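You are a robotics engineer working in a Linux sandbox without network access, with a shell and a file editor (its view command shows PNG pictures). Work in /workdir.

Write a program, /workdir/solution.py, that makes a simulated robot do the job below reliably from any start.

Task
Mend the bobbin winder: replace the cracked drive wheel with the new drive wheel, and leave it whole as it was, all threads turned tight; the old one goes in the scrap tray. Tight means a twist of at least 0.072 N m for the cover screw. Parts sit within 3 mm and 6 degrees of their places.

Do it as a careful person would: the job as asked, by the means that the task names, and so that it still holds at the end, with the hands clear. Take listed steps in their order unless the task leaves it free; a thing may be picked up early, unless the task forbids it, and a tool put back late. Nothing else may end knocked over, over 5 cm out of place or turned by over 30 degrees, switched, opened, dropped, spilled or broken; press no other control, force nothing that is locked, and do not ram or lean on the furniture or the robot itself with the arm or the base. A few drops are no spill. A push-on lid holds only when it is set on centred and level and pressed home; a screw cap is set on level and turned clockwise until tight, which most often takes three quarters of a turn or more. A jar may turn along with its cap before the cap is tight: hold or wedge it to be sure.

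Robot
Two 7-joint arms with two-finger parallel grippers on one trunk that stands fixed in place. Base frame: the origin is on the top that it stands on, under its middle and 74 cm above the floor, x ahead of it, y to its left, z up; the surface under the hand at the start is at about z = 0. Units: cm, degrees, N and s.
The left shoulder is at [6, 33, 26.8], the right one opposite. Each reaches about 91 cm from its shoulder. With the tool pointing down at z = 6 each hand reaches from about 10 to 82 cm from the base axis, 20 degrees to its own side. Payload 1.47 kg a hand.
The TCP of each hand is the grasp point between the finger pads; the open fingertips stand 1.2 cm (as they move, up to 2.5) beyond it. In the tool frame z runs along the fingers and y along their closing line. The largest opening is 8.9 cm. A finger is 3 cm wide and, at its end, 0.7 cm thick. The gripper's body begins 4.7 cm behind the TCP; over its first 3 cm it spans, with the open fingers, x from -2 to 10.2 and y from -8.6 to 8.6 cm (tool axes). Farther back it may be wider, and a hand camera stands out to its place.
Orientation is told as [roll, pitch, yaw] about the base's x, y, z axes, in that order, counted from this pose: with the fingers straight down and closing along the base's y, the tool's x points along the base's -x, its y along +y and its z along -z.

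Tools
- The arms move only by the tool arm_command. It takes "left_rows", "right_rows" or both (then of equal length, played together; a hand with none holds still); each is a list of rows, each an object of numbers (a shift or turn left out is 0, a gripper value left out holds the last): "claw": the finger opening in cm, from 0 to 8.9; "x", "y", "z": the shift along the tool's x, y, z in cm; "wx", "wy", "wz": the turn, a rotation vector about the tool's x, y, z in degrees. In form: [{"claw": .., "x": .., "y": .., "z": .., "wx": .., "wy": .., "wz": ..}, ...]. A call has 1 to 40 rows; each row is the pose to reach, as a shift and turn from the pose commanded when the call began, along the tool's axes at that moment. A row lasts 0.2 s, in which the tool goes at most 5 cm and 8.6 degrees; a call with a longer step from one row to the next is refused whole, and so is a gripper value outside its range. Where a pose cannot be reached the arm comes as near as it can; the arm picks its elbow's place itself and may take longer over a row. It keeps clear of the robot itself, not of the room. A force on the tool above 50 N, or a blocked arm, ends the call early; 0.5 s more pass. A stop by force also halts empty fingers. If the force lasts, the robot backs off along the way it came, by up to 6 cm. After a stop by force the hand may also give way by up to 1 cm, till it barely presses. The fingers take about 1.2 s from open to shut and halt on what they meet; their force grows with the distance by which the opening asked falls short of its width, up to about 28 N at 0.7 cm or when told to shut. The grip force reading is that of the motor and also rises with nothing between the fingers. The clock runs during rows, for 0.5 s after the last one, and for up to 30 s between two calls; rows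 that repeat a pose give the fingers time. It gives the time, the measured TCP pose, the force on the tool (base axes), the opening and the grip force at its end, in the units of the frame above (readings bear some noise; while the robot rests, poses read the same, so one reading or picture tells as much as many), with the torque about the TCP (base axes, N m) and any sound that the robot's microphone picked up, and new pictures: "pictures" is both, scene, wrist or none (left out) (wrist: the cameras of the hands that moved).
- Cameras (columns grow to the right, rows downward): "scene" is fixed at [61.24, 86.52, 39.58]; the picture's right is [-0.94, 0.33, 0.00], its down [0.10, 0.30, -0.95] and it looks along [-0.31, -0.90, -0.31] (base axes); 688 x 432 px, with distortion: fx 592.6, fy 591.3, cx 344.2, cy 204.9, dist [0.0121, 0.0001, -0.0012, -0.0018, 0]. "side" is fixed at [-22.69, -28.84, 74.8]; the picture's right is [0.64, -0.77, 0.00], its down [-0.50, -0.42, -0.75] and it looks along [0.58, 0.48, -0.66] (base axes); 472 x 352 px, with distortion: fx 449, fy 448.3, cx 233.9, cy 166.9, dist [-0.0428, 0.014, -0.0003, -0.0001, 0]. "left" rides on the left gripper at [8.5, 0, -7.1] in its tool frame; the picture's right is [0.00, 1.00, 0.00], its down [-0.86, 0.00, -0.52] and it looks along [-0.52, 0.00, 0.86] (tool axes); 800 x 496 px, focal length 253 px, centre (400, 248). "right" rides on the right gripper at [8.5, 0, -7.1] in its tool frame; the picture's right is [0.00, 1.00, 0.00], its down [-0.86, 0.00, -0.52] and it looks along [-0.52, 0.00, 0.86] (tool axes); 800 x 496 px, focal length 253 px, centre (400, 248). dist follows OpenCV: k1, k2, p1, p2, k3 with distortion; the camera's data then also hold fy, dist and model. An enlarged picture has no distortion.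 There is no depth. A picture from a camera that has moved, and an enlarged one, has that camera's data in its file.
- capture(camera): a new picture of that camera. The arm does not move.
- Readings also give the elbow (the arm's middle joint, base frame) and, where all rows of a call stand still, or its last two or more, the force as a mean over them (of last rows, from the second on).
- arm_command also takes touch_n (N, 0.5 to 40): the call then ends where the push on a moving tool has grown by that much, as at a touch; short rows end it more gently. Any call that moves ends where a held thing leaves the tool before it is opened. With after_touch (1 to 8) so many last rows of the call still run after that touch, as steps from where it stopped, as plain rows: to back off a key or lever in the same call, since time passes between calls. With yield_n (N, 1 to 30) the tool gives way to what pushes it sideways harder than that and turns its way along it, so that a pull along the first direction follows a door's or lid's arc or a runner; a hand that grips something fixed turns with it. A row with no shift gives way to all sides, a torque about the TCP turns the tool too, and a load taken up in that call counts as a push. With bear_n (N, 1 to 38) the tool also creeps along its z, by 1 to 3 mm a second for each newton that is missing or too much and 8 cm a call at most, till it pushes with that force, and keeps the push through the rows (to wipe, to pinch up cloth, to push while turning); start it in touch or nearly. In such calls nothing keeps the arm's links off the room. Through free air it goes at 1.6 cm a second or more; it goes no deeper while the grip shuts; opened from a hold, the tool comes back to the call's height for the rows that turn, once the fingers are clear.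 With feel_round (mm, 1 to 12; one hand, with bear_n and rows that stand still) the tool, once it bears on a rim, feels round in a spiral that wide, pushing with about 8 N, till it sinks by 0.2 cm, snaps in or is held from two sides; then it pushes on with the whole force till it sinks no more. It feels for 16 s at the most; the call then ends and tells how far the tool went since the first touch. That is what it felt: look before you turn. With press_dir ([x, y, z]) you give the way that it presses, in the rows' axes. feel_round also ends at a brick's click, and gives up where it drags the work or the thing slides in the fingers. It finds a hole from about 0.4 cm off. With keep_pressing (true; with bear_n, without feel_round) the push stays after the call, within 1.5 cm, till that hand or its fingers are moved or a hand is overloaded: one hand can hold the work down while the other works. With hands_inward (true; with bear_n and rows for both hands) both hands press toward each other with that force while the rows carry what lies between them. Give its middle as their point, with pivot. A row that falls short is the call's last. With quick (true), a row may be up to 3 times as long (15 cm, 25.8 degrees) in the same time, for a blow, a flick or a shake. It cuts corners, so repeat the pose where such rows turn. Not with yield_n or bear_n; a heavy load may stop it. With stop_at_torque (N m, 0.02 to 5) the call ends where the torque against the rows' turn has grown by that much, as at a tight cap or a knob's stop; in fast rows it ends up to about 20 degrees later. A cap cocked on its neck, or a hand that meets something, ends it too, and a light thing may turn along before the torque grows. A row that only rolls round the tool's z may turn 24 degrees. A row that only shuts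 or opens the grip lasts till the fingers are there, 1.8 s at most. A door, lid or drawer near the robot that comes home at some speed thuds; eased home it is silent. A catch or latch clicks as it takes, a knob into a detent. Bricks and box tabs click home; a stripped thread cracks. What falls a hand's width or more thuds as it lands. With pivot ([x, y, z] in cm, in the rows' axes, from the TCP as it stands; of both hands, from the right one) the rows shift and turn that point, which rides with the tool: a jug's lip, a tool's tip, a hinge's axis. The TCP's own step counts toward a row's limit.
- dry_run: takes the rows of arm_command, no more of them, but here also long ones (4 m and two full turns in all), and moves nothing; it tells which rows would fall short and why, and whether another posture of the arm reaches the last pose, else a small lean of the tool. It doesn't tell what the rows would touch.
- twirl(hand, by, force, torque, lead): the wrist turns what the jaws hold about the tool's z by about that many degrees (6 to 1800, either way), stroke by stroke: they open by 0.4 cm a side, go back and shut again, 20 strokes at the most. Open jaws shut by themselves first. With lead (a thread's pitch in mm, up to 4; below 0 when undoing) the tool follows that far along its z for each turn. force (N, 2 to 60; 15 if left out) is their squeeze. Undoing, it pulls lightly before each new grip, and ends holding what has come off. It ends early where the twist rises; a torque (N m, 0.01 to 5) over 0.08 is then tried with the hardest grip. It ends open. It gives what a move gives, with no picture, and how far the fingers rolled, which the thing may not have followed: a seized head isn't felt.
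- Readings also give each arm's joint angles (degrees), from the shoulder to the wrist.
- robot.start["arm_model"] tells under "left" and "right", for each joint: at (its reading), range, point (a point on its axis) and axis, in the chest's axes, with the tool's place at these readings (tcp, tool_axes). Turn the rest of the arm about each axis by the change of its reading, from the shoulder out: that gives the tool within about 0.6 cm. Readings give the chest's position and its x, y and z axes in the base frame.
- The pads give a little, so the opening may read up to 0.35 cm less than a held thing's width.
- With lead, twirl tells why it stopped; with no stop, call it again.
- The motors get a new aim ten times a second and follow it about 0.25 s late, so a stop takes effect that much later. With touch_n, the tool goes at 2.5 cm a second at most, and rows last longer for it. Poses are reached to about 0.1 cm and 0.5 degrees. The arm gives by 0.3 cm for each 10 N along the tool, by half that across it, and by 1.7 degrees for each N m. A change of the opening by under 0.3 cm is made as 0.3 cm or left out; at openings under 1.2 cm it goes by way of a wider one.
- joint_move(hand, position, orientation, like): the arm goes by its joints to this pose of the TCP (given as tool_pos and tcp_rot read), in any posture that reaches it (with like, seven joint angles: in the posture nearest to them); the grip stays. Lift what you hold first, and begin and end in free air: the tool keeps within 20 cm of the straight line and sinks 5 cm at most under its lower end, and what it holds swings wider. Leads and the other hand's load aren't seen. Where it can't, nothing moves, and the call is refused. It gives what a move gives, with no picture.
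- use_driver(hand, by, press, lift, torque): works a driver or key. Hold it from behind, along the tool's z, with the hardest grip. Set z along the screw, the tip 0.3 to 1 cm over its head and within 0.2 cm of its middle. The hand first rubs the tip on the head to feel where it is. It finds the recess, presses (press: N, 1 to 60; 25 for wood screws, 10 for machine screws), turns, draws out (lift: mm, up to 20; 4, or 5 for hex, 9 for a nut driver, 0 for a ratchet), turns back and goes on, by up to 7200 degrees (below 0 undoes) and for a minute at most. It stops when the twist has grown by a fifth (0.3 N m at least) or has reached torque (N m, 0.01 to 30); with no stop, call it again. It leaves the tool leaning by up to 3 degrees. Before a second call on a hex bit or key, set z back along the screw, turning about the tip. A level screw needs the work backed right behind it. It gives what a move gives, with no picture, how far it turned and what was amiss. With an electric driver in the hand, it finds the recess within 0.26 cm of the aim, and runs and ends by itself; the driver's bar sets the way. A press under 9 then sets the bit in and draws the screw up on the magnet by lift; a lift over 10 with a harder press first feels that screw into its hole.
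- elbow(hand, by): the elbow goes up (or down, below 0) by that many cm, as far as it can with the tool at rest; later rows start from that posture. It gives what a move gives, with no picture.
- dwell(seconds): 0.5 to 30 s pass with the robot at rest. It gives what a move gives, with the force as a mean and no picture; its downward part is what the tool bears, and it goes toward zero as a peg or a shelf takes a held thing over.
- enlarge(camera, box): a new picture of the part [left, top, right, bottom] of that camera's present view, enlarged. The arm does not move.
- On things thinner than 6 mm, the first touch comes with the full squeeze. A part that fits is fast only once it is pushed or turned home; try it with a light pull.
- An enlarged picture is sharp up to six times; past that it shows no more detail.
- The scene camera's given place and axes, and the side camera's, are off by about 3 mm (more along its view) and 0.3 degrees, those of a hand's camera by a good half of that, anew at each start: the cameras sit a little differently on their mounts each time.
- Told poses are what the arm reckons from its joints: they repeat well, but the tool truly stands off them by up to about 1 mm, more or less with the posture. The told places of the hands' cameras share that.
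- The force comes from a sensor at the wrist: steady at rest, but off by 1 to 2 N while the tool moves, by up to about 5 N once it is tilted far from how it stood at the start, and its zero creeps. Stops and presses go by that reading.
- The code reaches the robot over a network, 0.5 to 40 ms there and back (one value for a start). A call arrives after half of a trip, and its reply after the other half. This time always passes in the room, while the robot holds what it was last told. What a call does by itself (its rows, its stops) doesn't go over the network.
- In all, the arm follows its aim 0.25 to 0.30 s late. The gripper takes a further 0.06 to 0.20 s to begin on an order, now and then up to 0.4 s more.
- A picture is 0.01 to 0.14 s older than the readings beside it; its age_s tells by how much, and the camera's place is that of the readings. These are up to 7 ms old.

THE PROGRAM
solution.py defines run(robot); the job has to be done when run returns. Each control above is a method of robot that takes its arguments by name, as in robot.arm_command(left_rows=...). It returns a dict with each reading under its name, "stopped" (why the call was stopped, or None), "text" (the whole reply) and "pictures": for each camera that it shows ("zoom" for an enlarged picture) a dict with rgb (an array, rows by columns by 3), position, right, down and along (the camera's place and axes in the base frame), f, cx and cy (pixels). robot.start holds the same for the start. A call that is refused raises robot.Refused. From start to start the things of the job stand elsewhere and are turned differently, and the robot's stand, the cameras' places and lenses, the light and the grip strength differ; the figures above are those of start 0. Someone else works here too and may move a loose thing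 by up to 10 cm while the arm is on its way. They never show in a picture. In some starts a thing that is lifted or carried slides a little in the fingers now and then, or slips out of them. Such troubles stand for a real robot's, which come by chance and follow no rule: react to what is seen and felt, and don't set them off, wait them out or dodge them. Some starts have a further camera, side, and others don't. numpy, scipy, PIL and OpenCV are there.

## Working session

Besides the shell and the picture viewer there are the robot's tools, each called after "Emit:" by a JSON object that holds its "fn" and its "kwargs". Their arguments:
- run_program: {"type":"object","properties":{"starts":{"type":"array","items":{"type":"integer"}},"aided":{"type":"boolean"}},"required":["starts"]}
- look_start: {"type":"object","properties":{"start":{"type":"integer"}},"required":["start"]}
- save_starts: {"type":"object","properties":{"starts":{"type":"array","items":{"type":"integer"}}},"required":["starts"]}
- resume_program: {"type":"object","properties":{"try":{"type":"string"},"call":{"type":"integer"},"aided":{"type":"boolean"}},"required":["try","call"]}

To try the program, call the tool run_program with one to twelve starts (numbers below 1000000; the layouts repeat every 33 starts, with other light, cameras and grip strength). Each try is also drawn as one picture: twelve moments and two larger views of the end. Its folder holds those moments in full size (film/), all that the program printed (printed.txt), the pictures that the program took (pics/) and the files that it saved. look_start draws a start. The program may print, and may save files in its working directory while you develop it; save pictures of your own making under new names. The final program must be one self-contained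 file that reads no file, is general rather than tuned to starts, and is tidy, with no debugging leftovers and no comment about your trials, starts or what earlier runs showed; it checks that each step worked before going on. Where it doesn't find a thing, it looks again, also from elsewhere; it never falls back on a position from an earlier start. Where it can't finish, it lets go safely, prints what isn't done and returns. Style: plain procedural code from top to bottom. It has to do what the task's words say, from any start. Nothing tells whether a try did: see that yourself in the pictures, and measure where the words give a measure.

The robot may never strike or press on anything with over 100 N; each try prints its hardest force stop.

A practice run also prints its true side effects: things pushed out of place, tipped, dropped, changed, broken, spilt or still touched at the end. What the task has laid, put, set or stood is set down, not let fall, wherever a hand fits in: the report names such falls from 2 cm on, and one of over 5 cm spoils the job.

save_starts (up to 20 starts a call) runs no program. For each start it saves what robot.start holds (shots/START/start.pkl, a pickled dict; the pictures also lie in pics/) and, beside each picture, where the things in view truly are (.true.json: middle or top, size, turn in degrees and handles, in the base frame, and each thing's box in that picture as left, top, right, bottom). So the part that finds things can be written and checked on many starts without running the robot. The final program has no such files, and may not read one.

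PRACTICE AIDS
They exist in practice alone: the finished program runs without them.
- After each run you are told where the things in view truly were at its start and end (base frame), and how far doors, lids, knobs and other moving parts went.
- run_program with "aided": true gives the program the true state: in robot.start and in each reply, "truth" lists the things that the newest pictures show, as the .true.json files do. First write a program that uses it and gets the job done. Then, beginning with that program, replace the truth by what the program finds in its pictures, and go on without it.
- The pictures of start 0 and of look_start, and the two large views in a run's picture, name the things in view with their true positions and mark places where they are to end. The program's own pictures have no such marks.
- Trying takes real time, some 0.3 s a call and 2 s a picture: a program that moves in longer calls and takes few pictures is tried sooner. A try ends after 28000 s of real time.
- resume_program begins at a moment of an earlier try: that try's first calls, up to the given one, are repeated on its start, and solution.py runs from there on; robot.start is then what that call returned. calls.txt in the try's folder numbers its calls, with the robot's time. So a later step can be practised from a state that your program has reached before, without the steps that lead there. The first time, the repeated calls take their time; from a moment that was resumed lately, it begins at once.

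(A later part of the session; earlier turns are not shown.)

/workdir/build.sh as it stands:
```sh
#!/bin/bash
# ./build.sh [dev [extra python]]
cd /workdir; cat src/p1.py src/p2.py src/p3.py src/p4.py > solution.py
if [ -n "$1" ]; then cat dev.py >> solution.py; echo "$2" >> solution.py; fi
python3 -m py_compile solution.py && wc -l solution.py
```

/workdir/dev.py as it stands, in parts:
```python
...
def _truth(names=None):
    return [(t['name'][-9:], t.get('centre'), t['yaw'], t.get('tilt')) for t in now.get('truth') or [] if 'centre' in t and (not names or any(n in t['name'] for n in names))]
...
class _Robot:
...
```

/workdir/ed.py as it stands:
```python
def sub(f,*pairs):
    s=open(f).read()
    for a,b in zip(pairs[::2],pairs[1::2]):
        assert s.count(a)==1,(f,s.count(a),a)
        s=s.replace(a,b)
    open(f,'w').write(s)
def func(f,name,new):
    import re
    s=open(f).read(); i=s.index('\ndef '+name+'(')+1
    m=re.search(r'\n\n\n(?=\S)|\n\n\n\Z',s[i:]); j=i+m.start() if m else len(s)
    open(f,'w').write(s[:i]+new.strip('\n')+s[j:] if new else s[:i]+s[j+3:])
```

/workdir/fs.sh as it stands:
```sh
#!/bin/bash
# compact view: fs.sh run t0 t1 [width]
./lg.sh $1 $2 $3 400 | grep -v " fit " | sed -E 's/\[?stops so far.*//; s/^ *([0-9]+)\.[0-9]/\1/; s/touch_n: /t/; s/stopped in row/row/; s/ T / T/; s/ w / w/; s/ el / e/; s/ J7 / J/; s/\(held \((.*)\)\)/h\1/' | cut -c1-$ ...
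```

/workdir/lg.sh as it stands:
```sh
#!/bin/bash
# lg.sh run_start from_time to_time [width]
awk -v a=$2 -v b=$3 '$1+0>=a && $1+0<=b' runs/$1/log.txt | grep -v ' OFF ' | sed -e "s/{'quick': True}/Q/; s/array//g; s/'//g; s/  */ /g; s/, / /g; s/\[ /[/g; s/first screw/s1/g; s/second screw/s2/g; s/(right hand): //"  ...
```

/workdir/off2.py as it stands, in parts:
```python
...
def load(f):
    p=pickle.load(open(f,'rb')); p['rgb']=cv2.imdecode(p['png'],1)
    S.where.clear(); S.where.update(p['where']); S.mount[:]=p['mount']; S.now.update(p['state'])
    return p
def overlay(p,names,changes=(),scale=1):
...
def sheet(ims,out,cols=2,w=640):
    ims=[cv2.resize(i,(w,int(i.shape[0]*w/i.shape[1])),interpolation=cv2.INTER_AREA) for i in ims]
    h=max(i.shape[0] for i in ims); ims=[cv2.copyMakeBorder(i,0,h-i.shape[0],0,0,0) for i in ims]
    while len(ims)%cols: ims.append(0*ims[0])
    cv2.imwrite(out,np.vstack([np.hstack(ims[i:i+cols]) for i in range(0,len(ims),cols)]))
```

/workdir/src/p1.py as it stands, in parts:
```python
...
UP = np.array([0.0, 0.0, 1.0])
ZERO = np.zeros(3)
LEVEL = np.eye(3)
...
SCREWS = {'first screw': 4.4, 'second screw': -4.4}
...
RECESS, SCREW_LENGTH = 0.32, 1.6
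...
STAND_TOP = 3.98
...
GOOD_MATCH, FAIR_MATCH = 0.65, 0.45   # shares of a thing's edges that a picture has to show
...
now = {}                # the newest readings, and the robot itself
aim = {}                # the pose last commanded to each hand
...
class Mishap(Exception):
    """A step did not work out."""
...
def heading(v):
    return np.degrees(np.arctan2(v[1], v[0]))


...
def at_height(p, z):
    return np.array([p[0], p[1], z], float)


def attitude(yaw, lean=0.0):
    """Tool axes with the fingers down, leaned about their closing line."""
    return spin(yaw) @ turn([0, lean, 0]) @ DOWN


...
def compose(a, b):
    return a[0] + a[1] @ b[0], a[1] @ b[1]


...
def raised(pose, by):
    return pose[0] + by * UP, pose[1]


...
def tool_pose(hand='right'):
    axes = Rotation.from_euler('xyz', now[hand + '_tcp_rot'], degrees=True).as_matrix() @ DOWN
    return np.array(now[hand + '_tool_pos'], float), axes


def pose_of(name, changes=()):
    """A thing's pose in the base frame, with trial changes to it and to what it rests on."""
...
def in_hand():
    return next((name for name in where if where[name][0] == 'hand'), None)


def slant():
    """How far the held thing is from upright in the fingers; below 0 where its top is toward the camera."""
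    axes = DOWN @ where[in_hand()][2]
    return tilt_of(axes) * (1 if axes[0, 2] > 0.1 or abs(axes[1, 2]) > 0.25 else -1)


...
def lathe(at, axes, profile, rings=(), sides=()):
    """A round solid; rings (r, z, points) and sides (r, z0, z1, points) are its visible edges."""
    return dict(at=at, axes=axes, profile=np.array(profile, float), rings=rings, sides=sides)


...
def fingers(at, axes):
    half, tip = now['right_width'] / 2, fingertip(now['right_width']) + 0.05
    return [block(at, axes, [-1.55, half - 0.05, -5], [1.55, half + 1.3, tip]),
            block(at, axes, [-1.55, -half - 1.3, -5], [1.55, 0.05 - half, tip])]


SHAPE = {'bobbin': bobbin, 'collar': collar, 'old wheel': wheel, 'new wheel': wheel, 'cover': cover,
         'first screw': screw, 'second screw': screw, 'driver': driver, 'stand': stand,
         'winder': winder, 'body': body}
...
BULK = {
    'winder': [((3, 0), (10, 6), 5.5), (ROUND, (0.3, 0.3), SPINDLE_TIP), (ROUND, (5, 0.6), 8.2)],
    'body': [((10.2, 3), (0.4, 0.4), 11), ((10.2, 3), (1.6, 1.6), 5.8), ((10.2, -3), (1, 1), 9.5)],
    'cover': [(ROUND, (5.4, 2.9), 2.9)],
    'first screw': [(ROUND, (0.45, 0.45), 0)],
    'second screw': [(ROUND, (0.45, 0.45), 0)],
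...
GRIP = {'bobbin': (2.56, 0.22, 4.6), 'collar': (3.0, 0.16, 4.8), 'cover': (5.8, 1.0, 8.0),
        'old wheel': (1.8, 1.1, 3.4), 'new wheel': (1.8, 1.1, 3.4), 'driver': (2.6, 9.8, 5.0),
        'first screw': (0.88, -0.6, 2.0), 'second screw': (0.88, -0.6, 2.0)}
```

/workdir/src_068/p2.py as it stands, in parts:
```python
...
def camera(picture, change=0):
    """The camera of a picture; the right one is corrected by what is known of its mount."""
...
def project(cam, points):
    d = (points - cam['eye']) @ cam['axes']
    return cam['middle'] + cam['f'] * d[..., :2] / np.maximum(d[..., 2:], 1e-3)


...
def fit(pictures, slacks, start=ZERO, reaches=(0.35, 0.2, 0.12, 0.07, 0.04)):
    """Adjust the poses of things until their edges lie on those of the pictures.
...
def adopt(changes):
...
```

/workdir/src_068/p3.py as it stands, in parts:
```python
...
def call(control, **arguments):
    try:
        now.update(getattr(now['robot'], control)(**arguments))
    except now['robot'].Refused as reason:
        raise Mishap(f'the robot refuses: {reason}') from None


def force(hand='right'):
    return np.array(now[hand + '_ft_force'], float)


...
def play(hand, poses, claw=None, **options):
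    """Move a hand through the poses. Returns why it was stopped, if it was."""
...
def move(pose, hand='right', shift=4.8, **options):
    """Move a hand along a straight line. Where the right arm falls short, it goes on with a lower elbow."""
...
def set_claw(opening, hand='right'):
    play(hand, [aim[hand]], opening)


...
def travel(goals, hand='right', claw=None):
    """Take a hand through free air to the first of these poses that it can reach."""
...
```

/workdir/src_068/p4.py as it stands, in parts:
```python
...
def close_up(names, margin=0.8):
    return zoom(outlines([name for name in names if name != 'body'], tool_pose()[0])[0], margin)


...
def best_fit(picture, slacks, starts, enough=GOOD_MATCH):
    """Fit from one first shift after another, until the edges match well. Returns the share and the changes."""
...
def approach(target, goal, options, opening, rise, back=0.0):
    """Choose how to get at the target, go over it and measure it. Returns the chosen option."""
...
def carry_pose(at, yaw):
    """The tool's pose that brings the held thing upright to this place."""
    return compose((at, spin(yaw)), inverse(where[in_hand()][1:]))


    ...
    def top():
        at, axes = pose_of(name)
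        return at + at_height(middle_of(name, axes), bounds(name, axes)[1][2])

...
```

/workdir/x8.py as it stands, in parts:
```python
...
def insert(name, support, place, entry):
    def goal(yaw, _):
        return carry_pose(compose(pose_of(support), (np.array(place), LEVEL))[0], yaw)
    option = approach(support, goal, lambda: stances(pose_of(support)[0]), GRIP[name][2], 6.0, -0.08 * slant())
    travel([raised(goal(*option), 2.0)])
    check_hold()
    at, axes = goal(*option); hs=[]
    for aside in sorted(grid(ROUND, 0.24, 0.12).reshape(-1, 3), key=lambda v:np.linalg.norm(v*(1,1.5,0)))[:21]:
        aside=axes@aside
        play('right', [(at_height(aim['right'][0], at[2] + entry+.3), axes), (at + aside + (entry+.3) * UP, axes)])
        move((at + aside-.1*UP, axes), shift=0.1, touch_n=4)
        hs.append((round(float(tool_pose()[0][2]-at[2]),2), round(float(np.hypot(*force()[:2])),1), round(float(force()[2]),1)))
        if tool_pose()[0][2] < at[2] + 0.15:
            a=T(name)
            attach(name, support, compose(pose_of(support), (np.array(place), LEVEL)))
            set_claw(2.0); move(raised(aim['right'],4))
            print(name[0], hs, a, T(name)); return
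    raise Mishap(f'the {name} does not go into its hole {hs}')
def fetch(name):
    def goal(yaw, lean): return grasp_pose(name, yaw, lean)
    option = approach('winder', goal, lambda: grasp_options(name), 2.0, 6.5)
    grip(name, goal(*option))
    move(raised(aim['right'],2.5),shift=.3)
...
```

View /tmp/v.png

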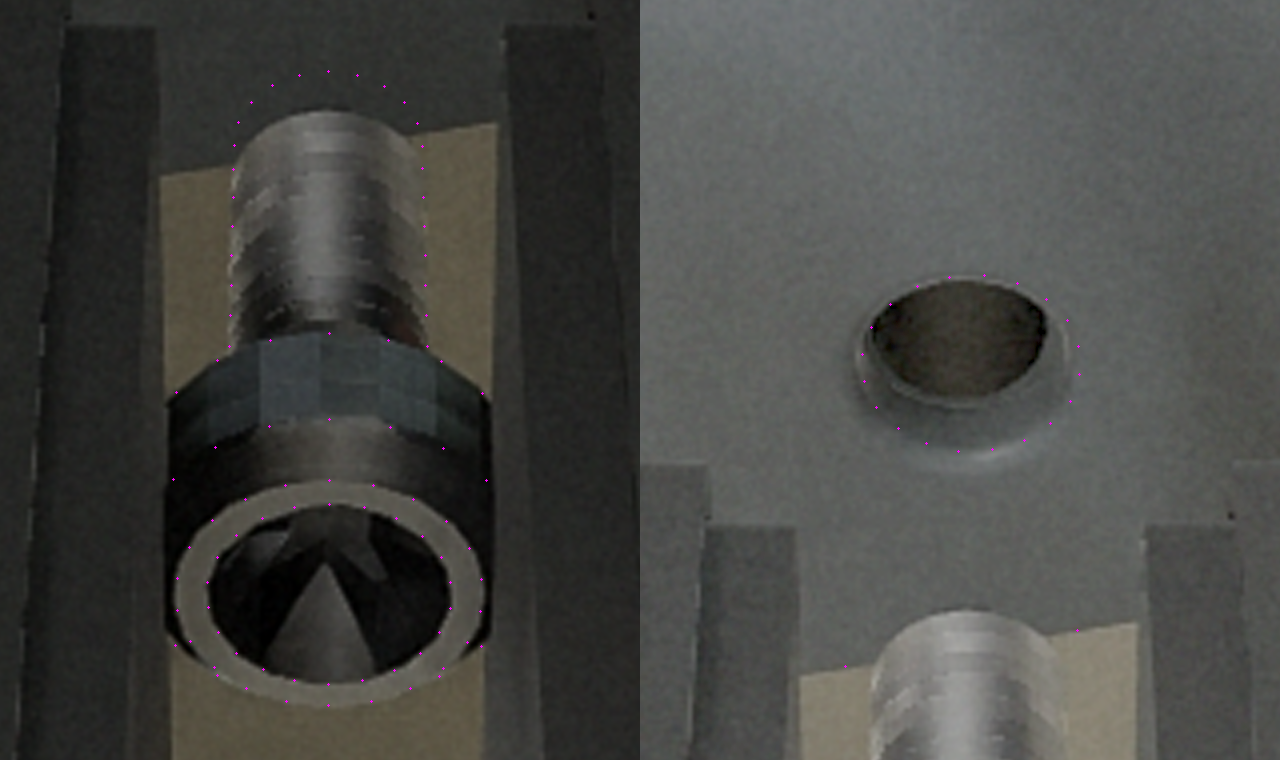

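```bash
cd /workdir && python3 - <<'E'
from off2 import *
p=load('runs/069_start99/003_first_screw.pkl'); n='first screw'
for z in (1.3,1.35,1.4,1.45):
 for h,c0 in((.39,.1),(.37,.09),(.36,.08)):
  def screw(at, axes):
    profile = [(0.1,-1.6),(0.24, -z), (0.24, -h-.001), (0.44, -h), (0.44, -c0), (0.35, 0)]
    rings = [(0.44, -h, 20), (0.44, -c0, 20), (0.35, 0.001, 22), (0.28, 0.001, 22), (0.24, -z, 30)]
    return [S.lathe(at, axes, profile, rings, [(0.44, -0.35, -0.12, 4), (0.24, -1.3, -0.5, 10)])]
  S.SHAPE[n]=screw
  c,s=S.fit([p],{n:(.1,.1,.1,2,6,0)}); print(z,h,c[n],round(s['all'],2))
E
```

```text
1.3 0.39 [ 0.01  0.01 -0.02 -0.    6.52 -0.  ] 0.69
1.3 0.37 [ 0.01  0.   -0.02  0.07  6.25 -0.  ] 0.62
1.3 0.36 [ 0.02  0.   -0.03  0.01  6.17 -0.  ] 0.63
1.35 0.39 [-0.01  0.01 -0.02 -0.06  4.43  0.  ] 0.7
1.35 0.37 [-0.    0.01 -0.01 -0.06  4.3   0.  ] 0.67
1.35 0.36 [-0.01  0.   -0.   -0.11  4.43  0.  ] 0.68
1.4 0.39 [-0.01  0.01 -0.02 -0.07  2.63  0.  ] 0.6
1.4 0.37 [-0.02  0.01 -0.   -0.09  2.55  0.  ] 0.57
1.4 0.36 [-0.03  0.01  0.   -0.09  2.65  0.  ] 0.55
1.45 0.39 [ 0.    0.   -0.04 -0.11  0.97  0.  ] 0.69
1.45 0.37 [-0.    0.   -0.04 -0.1   1.05  0.  ] 0.58
1.45 0.36 [ 0.01  0.   -0.06 -0.16  1.08  0.  ] 0.62
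```

```bash
cd /workdir && python3 - <<'E'
from ed import *
func('src/p1.py','screw','''
def screw(at, axes):
    """A screw, with its origin in the middle of the head's top."""
    profile = [(0.15, -SCREW_LENGTH), (0.24, -1.48), (0.24, -0.391), (0.44, -0.39), (0.44, -0.1), (0.35, 0)]
    rings = [(0.44, -0.39, 20), (0.44, -0.1, 20), (0.35, 0.001, 22), (0.28, 0.001, 22), (0.24, -1.48, 30)]
    return [lathe(at, axes, profile, rings, [(0.44, -0.35, -0.12, 4), (0.24, -1.4, -0.5, 10)])]
''')
func('src/p4.py','check_hold','''
def check_hold():
    """Measure how the held thing sits in the fingers."""
    name = in_hand()
    picture, yaw = close_up([name], 2.0 if name == 'driver' else 1.0), 1.5 * (name == 'cover' or slant() < -45)
    depth = BULK[name][0][2] - GRIP[name][1]
    shifts = [(x, 0, z) for x in (0, 0.4, -0.4) for z in (0, -0.3, 0.3, -0.6, 0.6, 1.0, 1.4, 1.9, 2.5) if z < depth]
    if name in SCREWS:
        share, changes = best_fit(picture, {name: (0.1, 0.1, 0.1, 2, 8, yaw)}, 0.5 * np.array(shifts), 0.7)
    else:
        share, changes = best_fit(picture, {name: (0.6, 0.15, 1.5, 0.7, 6, yaw)}, shifts, 0.88)
    if name not in ('driver', *SCREWS):
        firm = best_fit(picture, {name: (0.2, 0.15, 0.03, 0.7, 1.5, yaw)}, [ZERO])
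        share, changes = firm if firm[0] > share - 0.06 else (share, changes)
    if share < (GOOD_MATCH if name == 'driver' else FAIR_MATCH):
        raise Mishap(f'cannot see how the {name} sits in the fingers')
    adopt(changes)
''')
E
sed -i 's/\[:21\]/[:9]/' x8.py; ./build.sh dev "$(cat x8.py)"
```

```text
1952 solution.py
```

Emit:
{"fn": "resume_program", "kwargs": {"try": "058_start99", "call": 322, "aided": true}}

```text
start 99: the program crashed; ended at 458 s after 36 calls; force stops 0; side effects: bw screw1 is still touched; picture: runs/070_start99/film.png
truly, at the start (base frame, cm): bobbin winder middle [18.6, 1.2, 5.5], turned -88.0 degrees; new drive wheel middle [41.3, 9.1, 1.1], turned -4.0 degrees; wheel cover middle [18.5, 4.2, 6.9], turned -88.0 degrees; bobbin middle [18.5, 4.2, 10.0], turned -88.0 degrees; cover screw middle [18.4, 8.6, 8.0], turned -88.0 degrees; cover screw middle [18.6, -0.2, 8.0], turned -88.0 degrees; bobbin collar middle [18.5, 4.2, 9.0], turned -88.0 degrees; scrap top [35.8, 27.7, 0.4], turned -109.0 degrees; leaflet middle [56.7, 11.9, 13.3], turned -93.0 degrees; cross screwdriver middle [34.1, -24.1, 7.8], turned -90.0 degrees; scrap tray middle [35.8, 27.7, 1.1], turned -109.0 degrees
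truly, at the end (base frame, cm): bobbin winder middle [18.2, 0.8, 5.5], turned -91.0 degrees; new drive wheel middle [18.3, 3.8, 6.9], turned 0.0 degrees; wheel cover middle [18.4, 3.9, 6.9], turned -87.0 degrees; bobbin middle [33.5, 0.2, 0.6], turned -107.0 degrees; cover screw middle [18.3, 8.2, 8.5], turned 20.0 degrees; cover screw middle [18.7, -0.2, 9.2], turned 17.0 degrees; bobbin collar middle [31.5, 9.4, 0.5], turned 97.0 degrees; cracked drive wheel middle [35.8, 27.7, 1.5], turned -96.0 degrees; scrap top [35.8, 27.7, 0.4], turned -109.0 degrees; cross screwdriver middle [34.1, -24.1, 7.8], turned -90.0 degrees; scrap tray middle [35.8, 27.7, 1.1], turned -109.0 degrees; leaflet middle [56.7, 11.9, 13.3], turned -93.0 degrees
Traceback (most recent call last):
  File "solution.py", line 1952, in run
    insert(name,'cover',(SCREWS[name]*np.sign(where['cover'][2][0,0]),0,HEAD_FREE-5.5),.75)
    ~~~~~~^^^^^^^^^^^^^^^^^^^^^^^^^^^^^^^^^^^^^^^^^^^^^^^^^^^^^^^^^^^^^^^^^^^^^^^^^^^^^^^^^
  File "solution.py", line 1941, in insert
    raise Mishap(f'the {name} does not go into its hole {hs}')
<run_path>.Mishap: the first screw does not go into its hole [(0.15, 1.0, -0.6), (0.58, 1.0, 0.4), (0.9, 0.9, 0.4), (0.54, 0.8, 0.1), (0.89, 1.0, 0.4), (0.23, 2.6, -0.9), (0.66, 1.0, 0.6), (0.97, 0.8, 0.4), (0.96, 0.8, 0.3)]
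```

```bash
cd /workdir && ./lg.sh 070_start99 430 460 200 | grep -v "  measured" | sed 's/stopped in //; s/{touch_n: 4}/t/; s/ el 5.//' | head -26
```

```text
 430.1 #14 r 1 Q [18.55 -0.21 17.11] [-0.1 0.0 -99.8] F [-0.7 0.1 -0.3] T 0.0 w 0.88 J7 -21 (held ([18.54 -0.19 15.25])) 
 430.1 #15 fit 002_cover [0. 0. 0.] {cover: 0.77 all: 0.77 count: 110.0} (cover ([0.04 -0.01 0.02 -0.  -0.  -0.07]))
 430.1 #15 measured cover True [18.44 4.21 5.56] -88.3 [1.86 9.2] [(eel cover [18.5 4.2 7.0] -88.0 0) (ver screw [18.4 8.6 8.5] 19.0 0) (ver screw [18.6 -0.2 14.4] 29.0 0)]
 431.1 #17 r 1 Q [18.61 -0.24 13.16] [-0.1 0.0 -99.8] F [-0.9 0.0 -0.1] T 0.01 w 0.88 J7 -20 (held ([18.6  -0.22 11.3 ])) 
 431.1 #18 fit 003_first_screw [0. 0. 0.] {s1: 0.78 all: 0.78 count: 73.0} (s1 ([0.05 0.01 -0.03 -0.35 0.23 0. ]))
 432.1 #19 r 2 [18.55 -0.25 12.19] [-0.4 -0.3 -99.8] F [-0.8 0.1 -0.2] T 0.02 w 0.88 J7 -20 (held ([18.54 -0.2  10.36])) 
 434.9 #20 r 12 t [18.57 -0.23 11.29] [-0.4 -0.3 -99.8] F [-0.9 0.4 -0.6] T 0.02 w 0.88 J7 -20 (held ([18.56 -0.18 9.46])) row 11 TOUCH 
 436.6 #21 r 2 [18.51 -0.32 12.13] [-0.4 -0.3 -99.8] F [-0.8 0.0 -0.3] T 0.02 w 0.88 J7 -20 (held ([18.5  -0.27 10.3 ])) 
 438.6 #22 r 12 t [18.6 -0.38 11.72] [-0.4 -0.3 -99.8] F [-1.0 0.0 0.4] T 0.01 w 0.88 J7 -20 (held ([18.59 -0.33 9.89])) row 8 TOUCH 
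 439.6 #23 r 2 [18.59 -0.14 12.18] [-0.4 -0.3 -100.3] F [-0.8 0.0 -0.1] T 0.0 w 0.88 J7 -19 (held ([18.58 -0.09 10.35])) 
 441.1 #24 r 12 t [18.57 -0.18 12.04] [-0.4 -0.3 -100.3] F [-0.8 -0.3 0.4] T 0.01 w 0.88 J7 -19 (held ([18.56 -0.13 10.21])) row 5 TOUCH 
 442.1 #25 r 2 [18.47 -0.28 12.2] [-0.4 -0.2 -100.3] F [-0.9 0.0 0.0] T 0.01 w 0.88 J7 -20 (held ([18.47 -0.22 10.37])) 
 444.2 #26 r 12 t [18.45 -0.32 11.68] [-0.4 -0.3 -100.3] F [-0.7 -0.3 0.1] T 0.01 w 0.88 J7 -19 (held ([18.44 -0.27 9.85])) row 8 TOUCH 
 445.2 #27 r 2 [18.72 -0.28 12.22] [-0.4 -0.2 -99.8] F [-0.8 0.1 -0.2] T 0.02 w 0.88 J7 -20 (held ([18.71 -0.22 10.39])) 
 446.7 #28 r 12 t [18.69 -0.3 12.03] [-0.4 -0.3 -99.8] F [-1.0 -0.1 0.4] T 0.01 w 0.88 J7 -20 (held ([18.68 -0.25 10.2 ])) row 5 TOUCH 
 447.7 #29 r 2 [18.41 -0.34 12.17] [-0.4 -0.2 -99.8] F [-0.9 0.3 -0.2] T 0.01 w 0.88 J7 -20 (held ([18.4  -0.28 10.34])) 
 450.1 #30 r 12 t [18.4 -0.52 11.37] [-0.4 -1.0 -99.9] F [-0.4 -2.6 -0.9] T 0.0 w 0.88 J7 -19 (held ([18.39 -0.49 9.54])) row 9 TOUCH 
 451.0 #31 r 2 [18.67 -0.36 12.35] [-0.5 -0.2 -99.9] F [-0.8 -0.1 -0.4] T 0.01 w 0.88 J7 -20 (held ([18.66 -0.3  10.52])) 
 453.2 #32 r 12 t [18.64 -0.38 11.8] [-0.5 -0.3 -99.9] F [-1.0 -0.2 0.6] T 0.02 w 0.88 J7 -20 (held ([18.63 -0.33 9.97])) row 8 TOUCH 
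 454.2 #33 r 2 [18.46 -0.12 12.22] [-0.5 -0.3 -99.9] F [-0.7 0.3 0.0] T 0.01 w 0.88 J7 -20 (held ([18.45 -0.07 10.39])) 
 455.6 #34 r 12 t [18.46 -0.12 12.11] [-0.5 -0.3 -99.9] F [-0.8 0.1 0.4] T 0.0 w 0.88 J7 -20 (held ([18.45 -0.07 10.28])) row 5 TOUCH 
 456.6 #35 r 2 [18.63 -0.17 12.21] [-0.5 -0.3 -99.9] F [-0.8 0.2 -0.1] T 0.01 w 0.88 J7 -20 (held ([18.62 -0.12 10.38])) 
 457.8 #36 r 12 t [18.71 -0.16 12.1] [-0.5 -0.3 -99.9] F [-0.8 0.0 0.3] T 0.0 w 0.88 J7 -20 (held ([18.7  -0.11 10.27])) row 3 TOUCH 
```

```bash
cd /workdir && python3 - <<'E'
from ed import *
sub('x8.py',"at[2] + 0.15:","at[2] + 0.36:","play('right', [(at_height(aim['right'][0], at[2] + entry+.3), axes), (at","play('right', [(at_height(aim['right'][0], at[2] + entry+.4), axes)]*2+[(at","entry+.3) * UP","entry+.4) * UP")
E
./build.sh dev "$(cat x8.py)"
```

```text
1952 solution.py
```

Emit:
{"fn": "resume_program", "kwargs": {"try": "058_start99", "call": 322, "aided": true}}

```text
start 99: the program ran to its end; ended at 575 s after 246 calls; force stops 0; side effects: none; picture: runs/071_start99/film.png
truly, at the start (base frame, cm): bobbin winder middle [18.6, 1.2, 5.5], turned -88.0 degrees; new drive wheel middle [41.3, 9.1, 1.1], turned -4.0 degrees; wheel cover middle [18.5, 4.2, 6.9], turned -88.0 degrees; bobbin middle [18.5, 4.2, 10.0], turned -88.0 degrees; cover screw middle [18.4, 8.6, 8.0], turned -88.0 degrees; cover screw middle [18.6, -0.2, 8.0], turned -88.0 degrees; bobbin collar middle [18.5, 4.2, 9.0], turned -88.0 degrees; scrap top [35.8, 27.7, 0.4], turned -109.0 degrees; leaflet middle [56.7, 11.9, 13.3], turned -93.0 degrees; cross screwdriver middle [34.1, -24.1, 7.8], turned -90.0 degrees; scrap tray middle [35.8, 27.7, 1.1], turned -109.0 degrees
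truly, at the end (base frame, cm): bobbin winder middle [18.4, 1.1, 5.5], turned -88.0 degrees; wheel cover middle [18.3, 4.1, 7.0], turned -87.0 degrees; bobbin middle [33.5, 0.2, 0.6], turned -107.0 degrees; cover screw middle [18.1, 8.5, 8.5], turned 120.0 degrees; cover screw middle [18.5, -0.3, 8.5], turned 107.0 degrees; bobbin collar middle [31.5, 9.4, 0.5], turned 97.0 degrees; cracked drive wheel middle [35.8, 27.7, 1.5], turned -96.0 degrees; scrap top [35.8, 27.7, 0.4], turned -109.0 degrees; scrap tray middle [35.8, 27.7, 1.1], turned -109.0 degrees; cross screwdriver middle [34.1, -24.1, 7.8], turned -90.0 degrees; leaflet middle [56.7, 11.9, 13.3], turned -93.0 degrees
f [(0.18, 1.3, 0.0)] ([18.6, -0.3, 8.5], 0) ([18.6, -0.3, 8.5], 0)
s [(0.03, 1.5, -0.4)] ([18.4, 8.5, 8.5], 0) ([18.4, 8.5, 8.5], 0)
f [(0.23, 1.2, 0.4)] ([18.6, -0.3, 8.5], 0) ([18.6, -0.3, 8.5], 0)
s [(0.05, 0.9, -0.6)] ([18.3, 8.5, 8.5], 0) ([18.3, 8.5, 8.5], 0)
f [(0.21, 0.8, 0.4)] ([18.5, -0.3, 8.5], 0) ([18.5, -0.3, 8.5], 0)
s [(0.01, 0.6, -0.1)] ([18.2, 8.5, 8.5], 0) ([18.2, 8.5, 8.5], 0)
f [(0.44, 0.7, 0.3), (0.46, 0.9, 0.4), (0.4, 0.7, -0.1), (0.35, 1.2, 0.0)] ([18.6, -0.3, 8.8], 1) ([18.5, -0.3, 8.5], 0)
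s [(-0.04, 0.5, 0.1)] ([18.1, 8.5, 8.5], 0) ([18.1, 8.5, 8.5], 0)
```

```bash
cd /workdir; cp x8.py x9.py; cat >> x9.py <<'E'
def shot(tag):
    call('capture',camera='scene'); p=dict(now['pictures']['scene'],hand='scene'); cam=camera(p)
    c=project(cam,(tool_pose()[0]+8*UP)[None])[0]
    call('enlarge',camera='scene',box=[int(c[0]-130),int(c[1]-82),int(c[0]+130),int(c[1]+82)]); p=dict(now['pictures']['zoom'],hand='scene'); cam=camera(p)
    im=p['rgb'][...,::-1].copy(); at,ax=tool_pose(); k=0 if tag=='a' else 1
    for u in range(-8,13,2):
        for z in range(-22,4,2):
            x,y=project(cam,(at+ax[:,k]*u+ax[:,2]*z)[None])[0]; cv2.circle(im,(int(x),int(y)),2 if u==0 or z==0 else 1,(0,0,255),-1)
    cv2.imwrite('my_%s.png'%tag,im)
def run(robot):
    now.update(robot.start, robot=_Robot(robot)); now['mishaps']=0
    travel([(np.array([30.,-5,14]),attitude(161))],claw=2); shot('a')
    travel([(np.array([30.,-5,14]),attitude(251))]); shot('b')
    name='first screw'; fetch(name)
    def goal(yaw, _): return carry_pose(compose(pose_of('stand'), (np.array([-6,0,STAND_TOP+1.6]), LEVEL))[0], yaw)
    hp=hand_points
    globals()['hand_points']=lambda o:(hp(o)[0],hp(o)[1][hp(o)[1][:,0]>-3.5])
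    yaw=heading(pose_of('stand')[1][:,0]); print(yaw)
    option = approach('stand', goal, lambda: [(heading(pose_of('stand')[1][:,0]),0)], 2, 14.0, 0)
    move(raised(goal(*option),1)); check_hold(); move(raised(goal(*option),.5))
    for aside in (ZERO,(.1,0,0),(-.1,0,0),(0,.1,0),(0,-.1,0)):
        g=goal(*option); g=g[0]+aside,g[1]; move(raised(g,.5))
        move(raised(g,-1.0),shift=.1,touch_n=4); d=tool_pose()[0][2]-g[0][2]; print(d,force())
        if d<-.3: break
    set_claw(2); move(raised(aim['right'],5)); call('capture',camera='right'); print(_truth(['screw']))
E
./build.sh dev "$(cat x9.py)"
```

```text
1977 solution.py
```

Emit:
{"fn": "resume_program", "kwargs": {"try": "058_start99", "call": 322, "aided": true}}

```text
start 99: the program ran to its end; ended at 445 s after 31 calls; force stops 0; side effects: none; picture: runs/072_start99/film.png
truly, at the start (base frame, cm): bobbin winder middle [18.6, 1.2, 5.5], turned -88.0 degrees; new drive wheel middle [41.3, 9.1, 1.1], turned -4.0 degrees; wheel cover middle [18.5, 4.2, 6.9], turned -88.0 degrees; bobbin middle [18.5, 4.2, 10.0], turned -88.0 degrees; cover screw middle [18.4, 8.6, 8.0], turned -88.0 degrees; cover screw middle [18.6, -0.2, 8.0], turned -88.0 degrees; bobbin collar middle [18.5, 4.2, 9.0], turned -88.0 degrees; scrap top [35.8, 27.7, 0.4], turned -109.0 degrees; leaflet middle [56.7, 11.9, 13.3], turned -93.0 degrees; cross screwdriver middle [34.1, -24.1, 7.8], turned -90.0 degrees; scrap tray middle [35.8, 27.7, 1.1], turned -109.0 degrees
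truly, at the end (base frame, cm): bobbin winder middle [18.5, 1.2, 5.5], turned -89.0 degrees; wheel cover middle [18.5, 4.2, 7.0], turned -88.0 degrees; bobbin middle [33.5, 0.2, 0.6], turned -107.0 degrees; cover screw middle [18.4, 8.6, 8.5], turned 19.0 degrees; cover screw middle [34.0, -18.1, 4.1], turned 37.0 degrees; bobbin collar middle [31.5, 9.4, 0.5], turned 97.0 degrees; cracked drive wheel middle [35.8, 27.7, 1.5], turned -96.0 degrees; scrap top [35.8, 27.7, 0.4], turned -109.0 degrees; cross screwdriver middle [34.1, -24.1, 7.8], turned -90.0 degrees; leaflet middle [56.7, 11.9, 13.3], turned -93.0 degrees
-87.99999999999999
-0.5231346717469938 [-0.8  0.1  0.3]
[('ver screw', [18.4, 8.6, 8.5], 19.0, 0), ('ver screw', [34.0, -18.1, 4.1], 37.0, 0), ('rewdriver', [34.1, -24.1, 7.8], -90.0, 1)]
```

```bash
cd /workdir && python3 - <<'E'
from off2 import *
ims=[cv2.imread('runs/072_start99/my_%s.png'%t) for t in 'ab']
ims.append(cv2.imread('runs/072_start99/film/'+sorted(os.listdir('runs/072_start99/film'))[-2]))
p=load(sorted(glob.glob('runs/072_start99/*.pkl'))[-1]); ims.append(overlay(p,[]))
sheet(ims,'/tmp/v.png',2,800)
E
```

```text
(no output)
```

View /tmp/v.png

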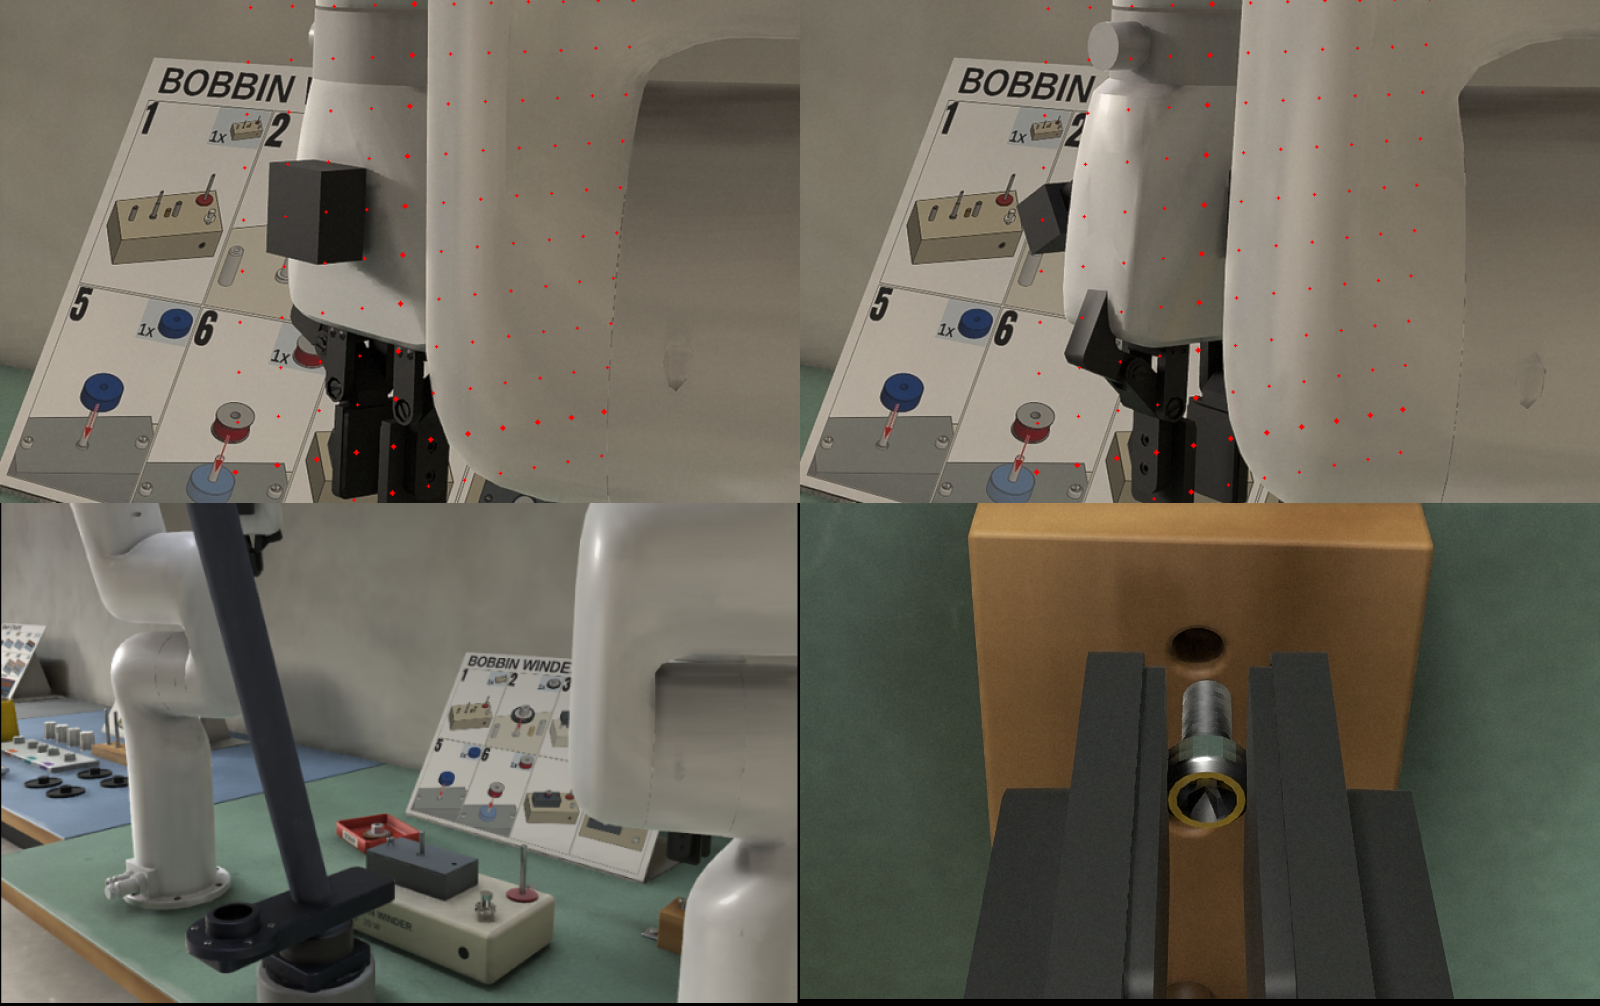

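```bash
cd /workdir && ls runs/072_start99/pics | head -20 | tr '\n' ' '; ./fs.sh 072_start99 0 430 120 | head -3; python3 - <<'E'
from off2 import *
import json
from scipy.optimize import least_squares
fs=sorted(glob.glob('runs/072_start99/pics/*zoom*.json')); fs=[f for f in fs if 'true' not in f]; print(fs[:2])
d=json.load(open(fs[0])); print(d)
E
```

```text
363_zoom.json 363_zoom.png 366_scene.json 366_scene.png 367_zoom.json 367_zoom.png 370_scene.json 370_scene.png 371_zoom.json 371_zoom.png 375_zoom.json 375_zoom.png 386_zoom.json 386_zoom.png 388_zoom.json 388_zoom.png 394_right.json 394_right.png 424 #2 r 10 Q [30.04 -5.02 14.01] [0.0 -0.2 161.0] F [-0.8 -0.1 -0.1] T0.0 w2.0 e56 J61 
426 #6 r 5 Q [30.04 -5.0 14.04] [0.1 -0.1 -108.7] F [-0.7 0.1 -0.2] T0.01 w2.0 e56 J-26 
427 #11 r 3 Q [18.51 -0.33 17.69] [0.2 0.0 -100.2] F [-0.8 -0.3 0.0] T0.0 w2.0 e56 J-21 
['runs/072_start99/pics/363_zoom.json', 'runs/072_start99/pics/367_zoom.json']
{'position': [18.13, 12.52, 22.25], 'right': [0.9994, 0.0335, 0.0038], 'down': [0.0268, -0.8557, 0.5167], 'along': [0.0206, -0.5163, -0.8561], 'f': 681.9, 'cx': 396.0, 'cy': 292.4, 'age_s': 0.125}
```

```bash
cd /workdir && python3 - <<'E'
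from off2 import *
import json
from scipy.optimize import least_squares
d=json.load(open('runs/072_start99/pics/367_zoom.json')); d['rgb']=np.zeros((432,688,3)); d['hand']='s'; d['position']=np.array(d['position']); cam=S.camera(d)
im=cv2.imread('runs/072_start99/my_a.png'); k=im.shape[1]/800; print(im.shape, d['position'])
at,ax=np.array([30.04,-5.02,14.01]),S.attitude(161)
px=np.array([(267,252),(319,264),(270,162),(321,171)])*k
def r(p):
    x,w,z0,z1=p; P=np.array([(x,-w,z0),(x,w,z0),(x,-w,z1),(x,w,z1)])@ax.T+at
    return (S.project(cam,P)-px).ravel()
s=least_squares(r,[-5,1.5,-8,-12]); print(s.x,s.fun)
E
python3 - <<'E'
import glob,json,numpy as np
for s in sorted(map(int,__import__('os').listdir('/workdir/shots'))):
    th={}
    for f in glob.glob(f'/workdir/shots/{s}/pics/*.true.json'):
        for t in json.load(open(f))['things']: th[t['name']]=t
    if 'cross screwdriver' in th:
        d=th['cross screwdriver']; c=np.array(d['centre'][:2]); v=c-[6,-33]; az=np.degrees(np.arctan2(v[1],v[0]))
        print(s, c, d['yaw'], 'out',round(np.hypot(*v)), 'roll',round((d['yaw']-az-180+180)%360-180), end=' | ')
E
```

```text
(433, 688, 3) [-36.15 -42.39  34.98]
[ -5.58   1.59  -8.36 -11.94] [ 0.16 -0.25 -0.6   0.22 -0.09 -0.06  0.53  0.08]
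0 [ 34.1 -24.1] -90.0 out 29 roll 72 | 1 [ 53.9 -33.4] -47.0 out 48 roll 133 | 2 [ 49.2 -31.6] -45.0 out 43 roll 133 | 3 [ 51.9 -30. ] -41.0 out 46 roll 135 | 4 [ 57.4 -30.6] -41.0 out 51 roll 136 | 5 [ 44.9 -35.2] -52.0 out 39 roll 131 | 6 [ 59.7 -30. ] -39.0 out 54 roll 138 | 7 [ 52.8 -33.6] -51.0 out 47 roll 130 | 8 [ 51.2 -29.6] -42.0 out 45 roll 134 | 9 [ 52.  -28.2] -45.0 out 46 roll 129 | 10 [ 54.9 -30.6] -40.0 out 49 roll 137 | 11 [ 53.9 -29.1] -40.0 out 48 roll 135 | 12 [ 52.3 -24.5] -38.0 out 47 roll 132 | 13 [ 25.2 -40.6] -85.0 out 21 roll 117 | 14 [ 42.5 -24.9] -46.0 out 37 roll 121 | 15 [ 52.9 -29.9] -38.0 out 47 roll 138 | 16 [ 50.2 -32.8] -51.0 out 44 roll 129 | 18 [ 24.  -46.9] -89.0 out 23 roll 129 | 20 [ 38.2 -24. ] -85.0 out 33 roll 79 | 21 [ 24.1 -46.7] -91.0 out 23 roll 126 | 22 [ 27.5 -44.7] -84.0 out 24 roll 125 | 23 [ 51.9 -35.7] -46.0 out 46 roll 137 | 24 [ 37.9 -42.7] -84.0 out 33 roll 113 | 25 [ 51.1 -30.9] -42.0 out 45 roll 135 | 26 [ 30.3 -42.5] -84.0 out 26 roll 117 | 27 [ 51.6 -27.5] -45.0 out 46 roll 128 | 28 [ 26.  -45.1] -88.0 out 23 roll 123 | 29 [ 49.9 -27.4] -46.0 out 44 roll 127 | 30 [ 31.4 -19.7] -85.0 out 29 roll 67 | 31 [ 48.3 -32.7] -51.0 out 42 roll 129 | 32 [ 52.3 -31.7] -48.0 out 46 roll 130 | 50 [ 46.7 -30.5] -51.0 out 41 roll 125 | 
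```

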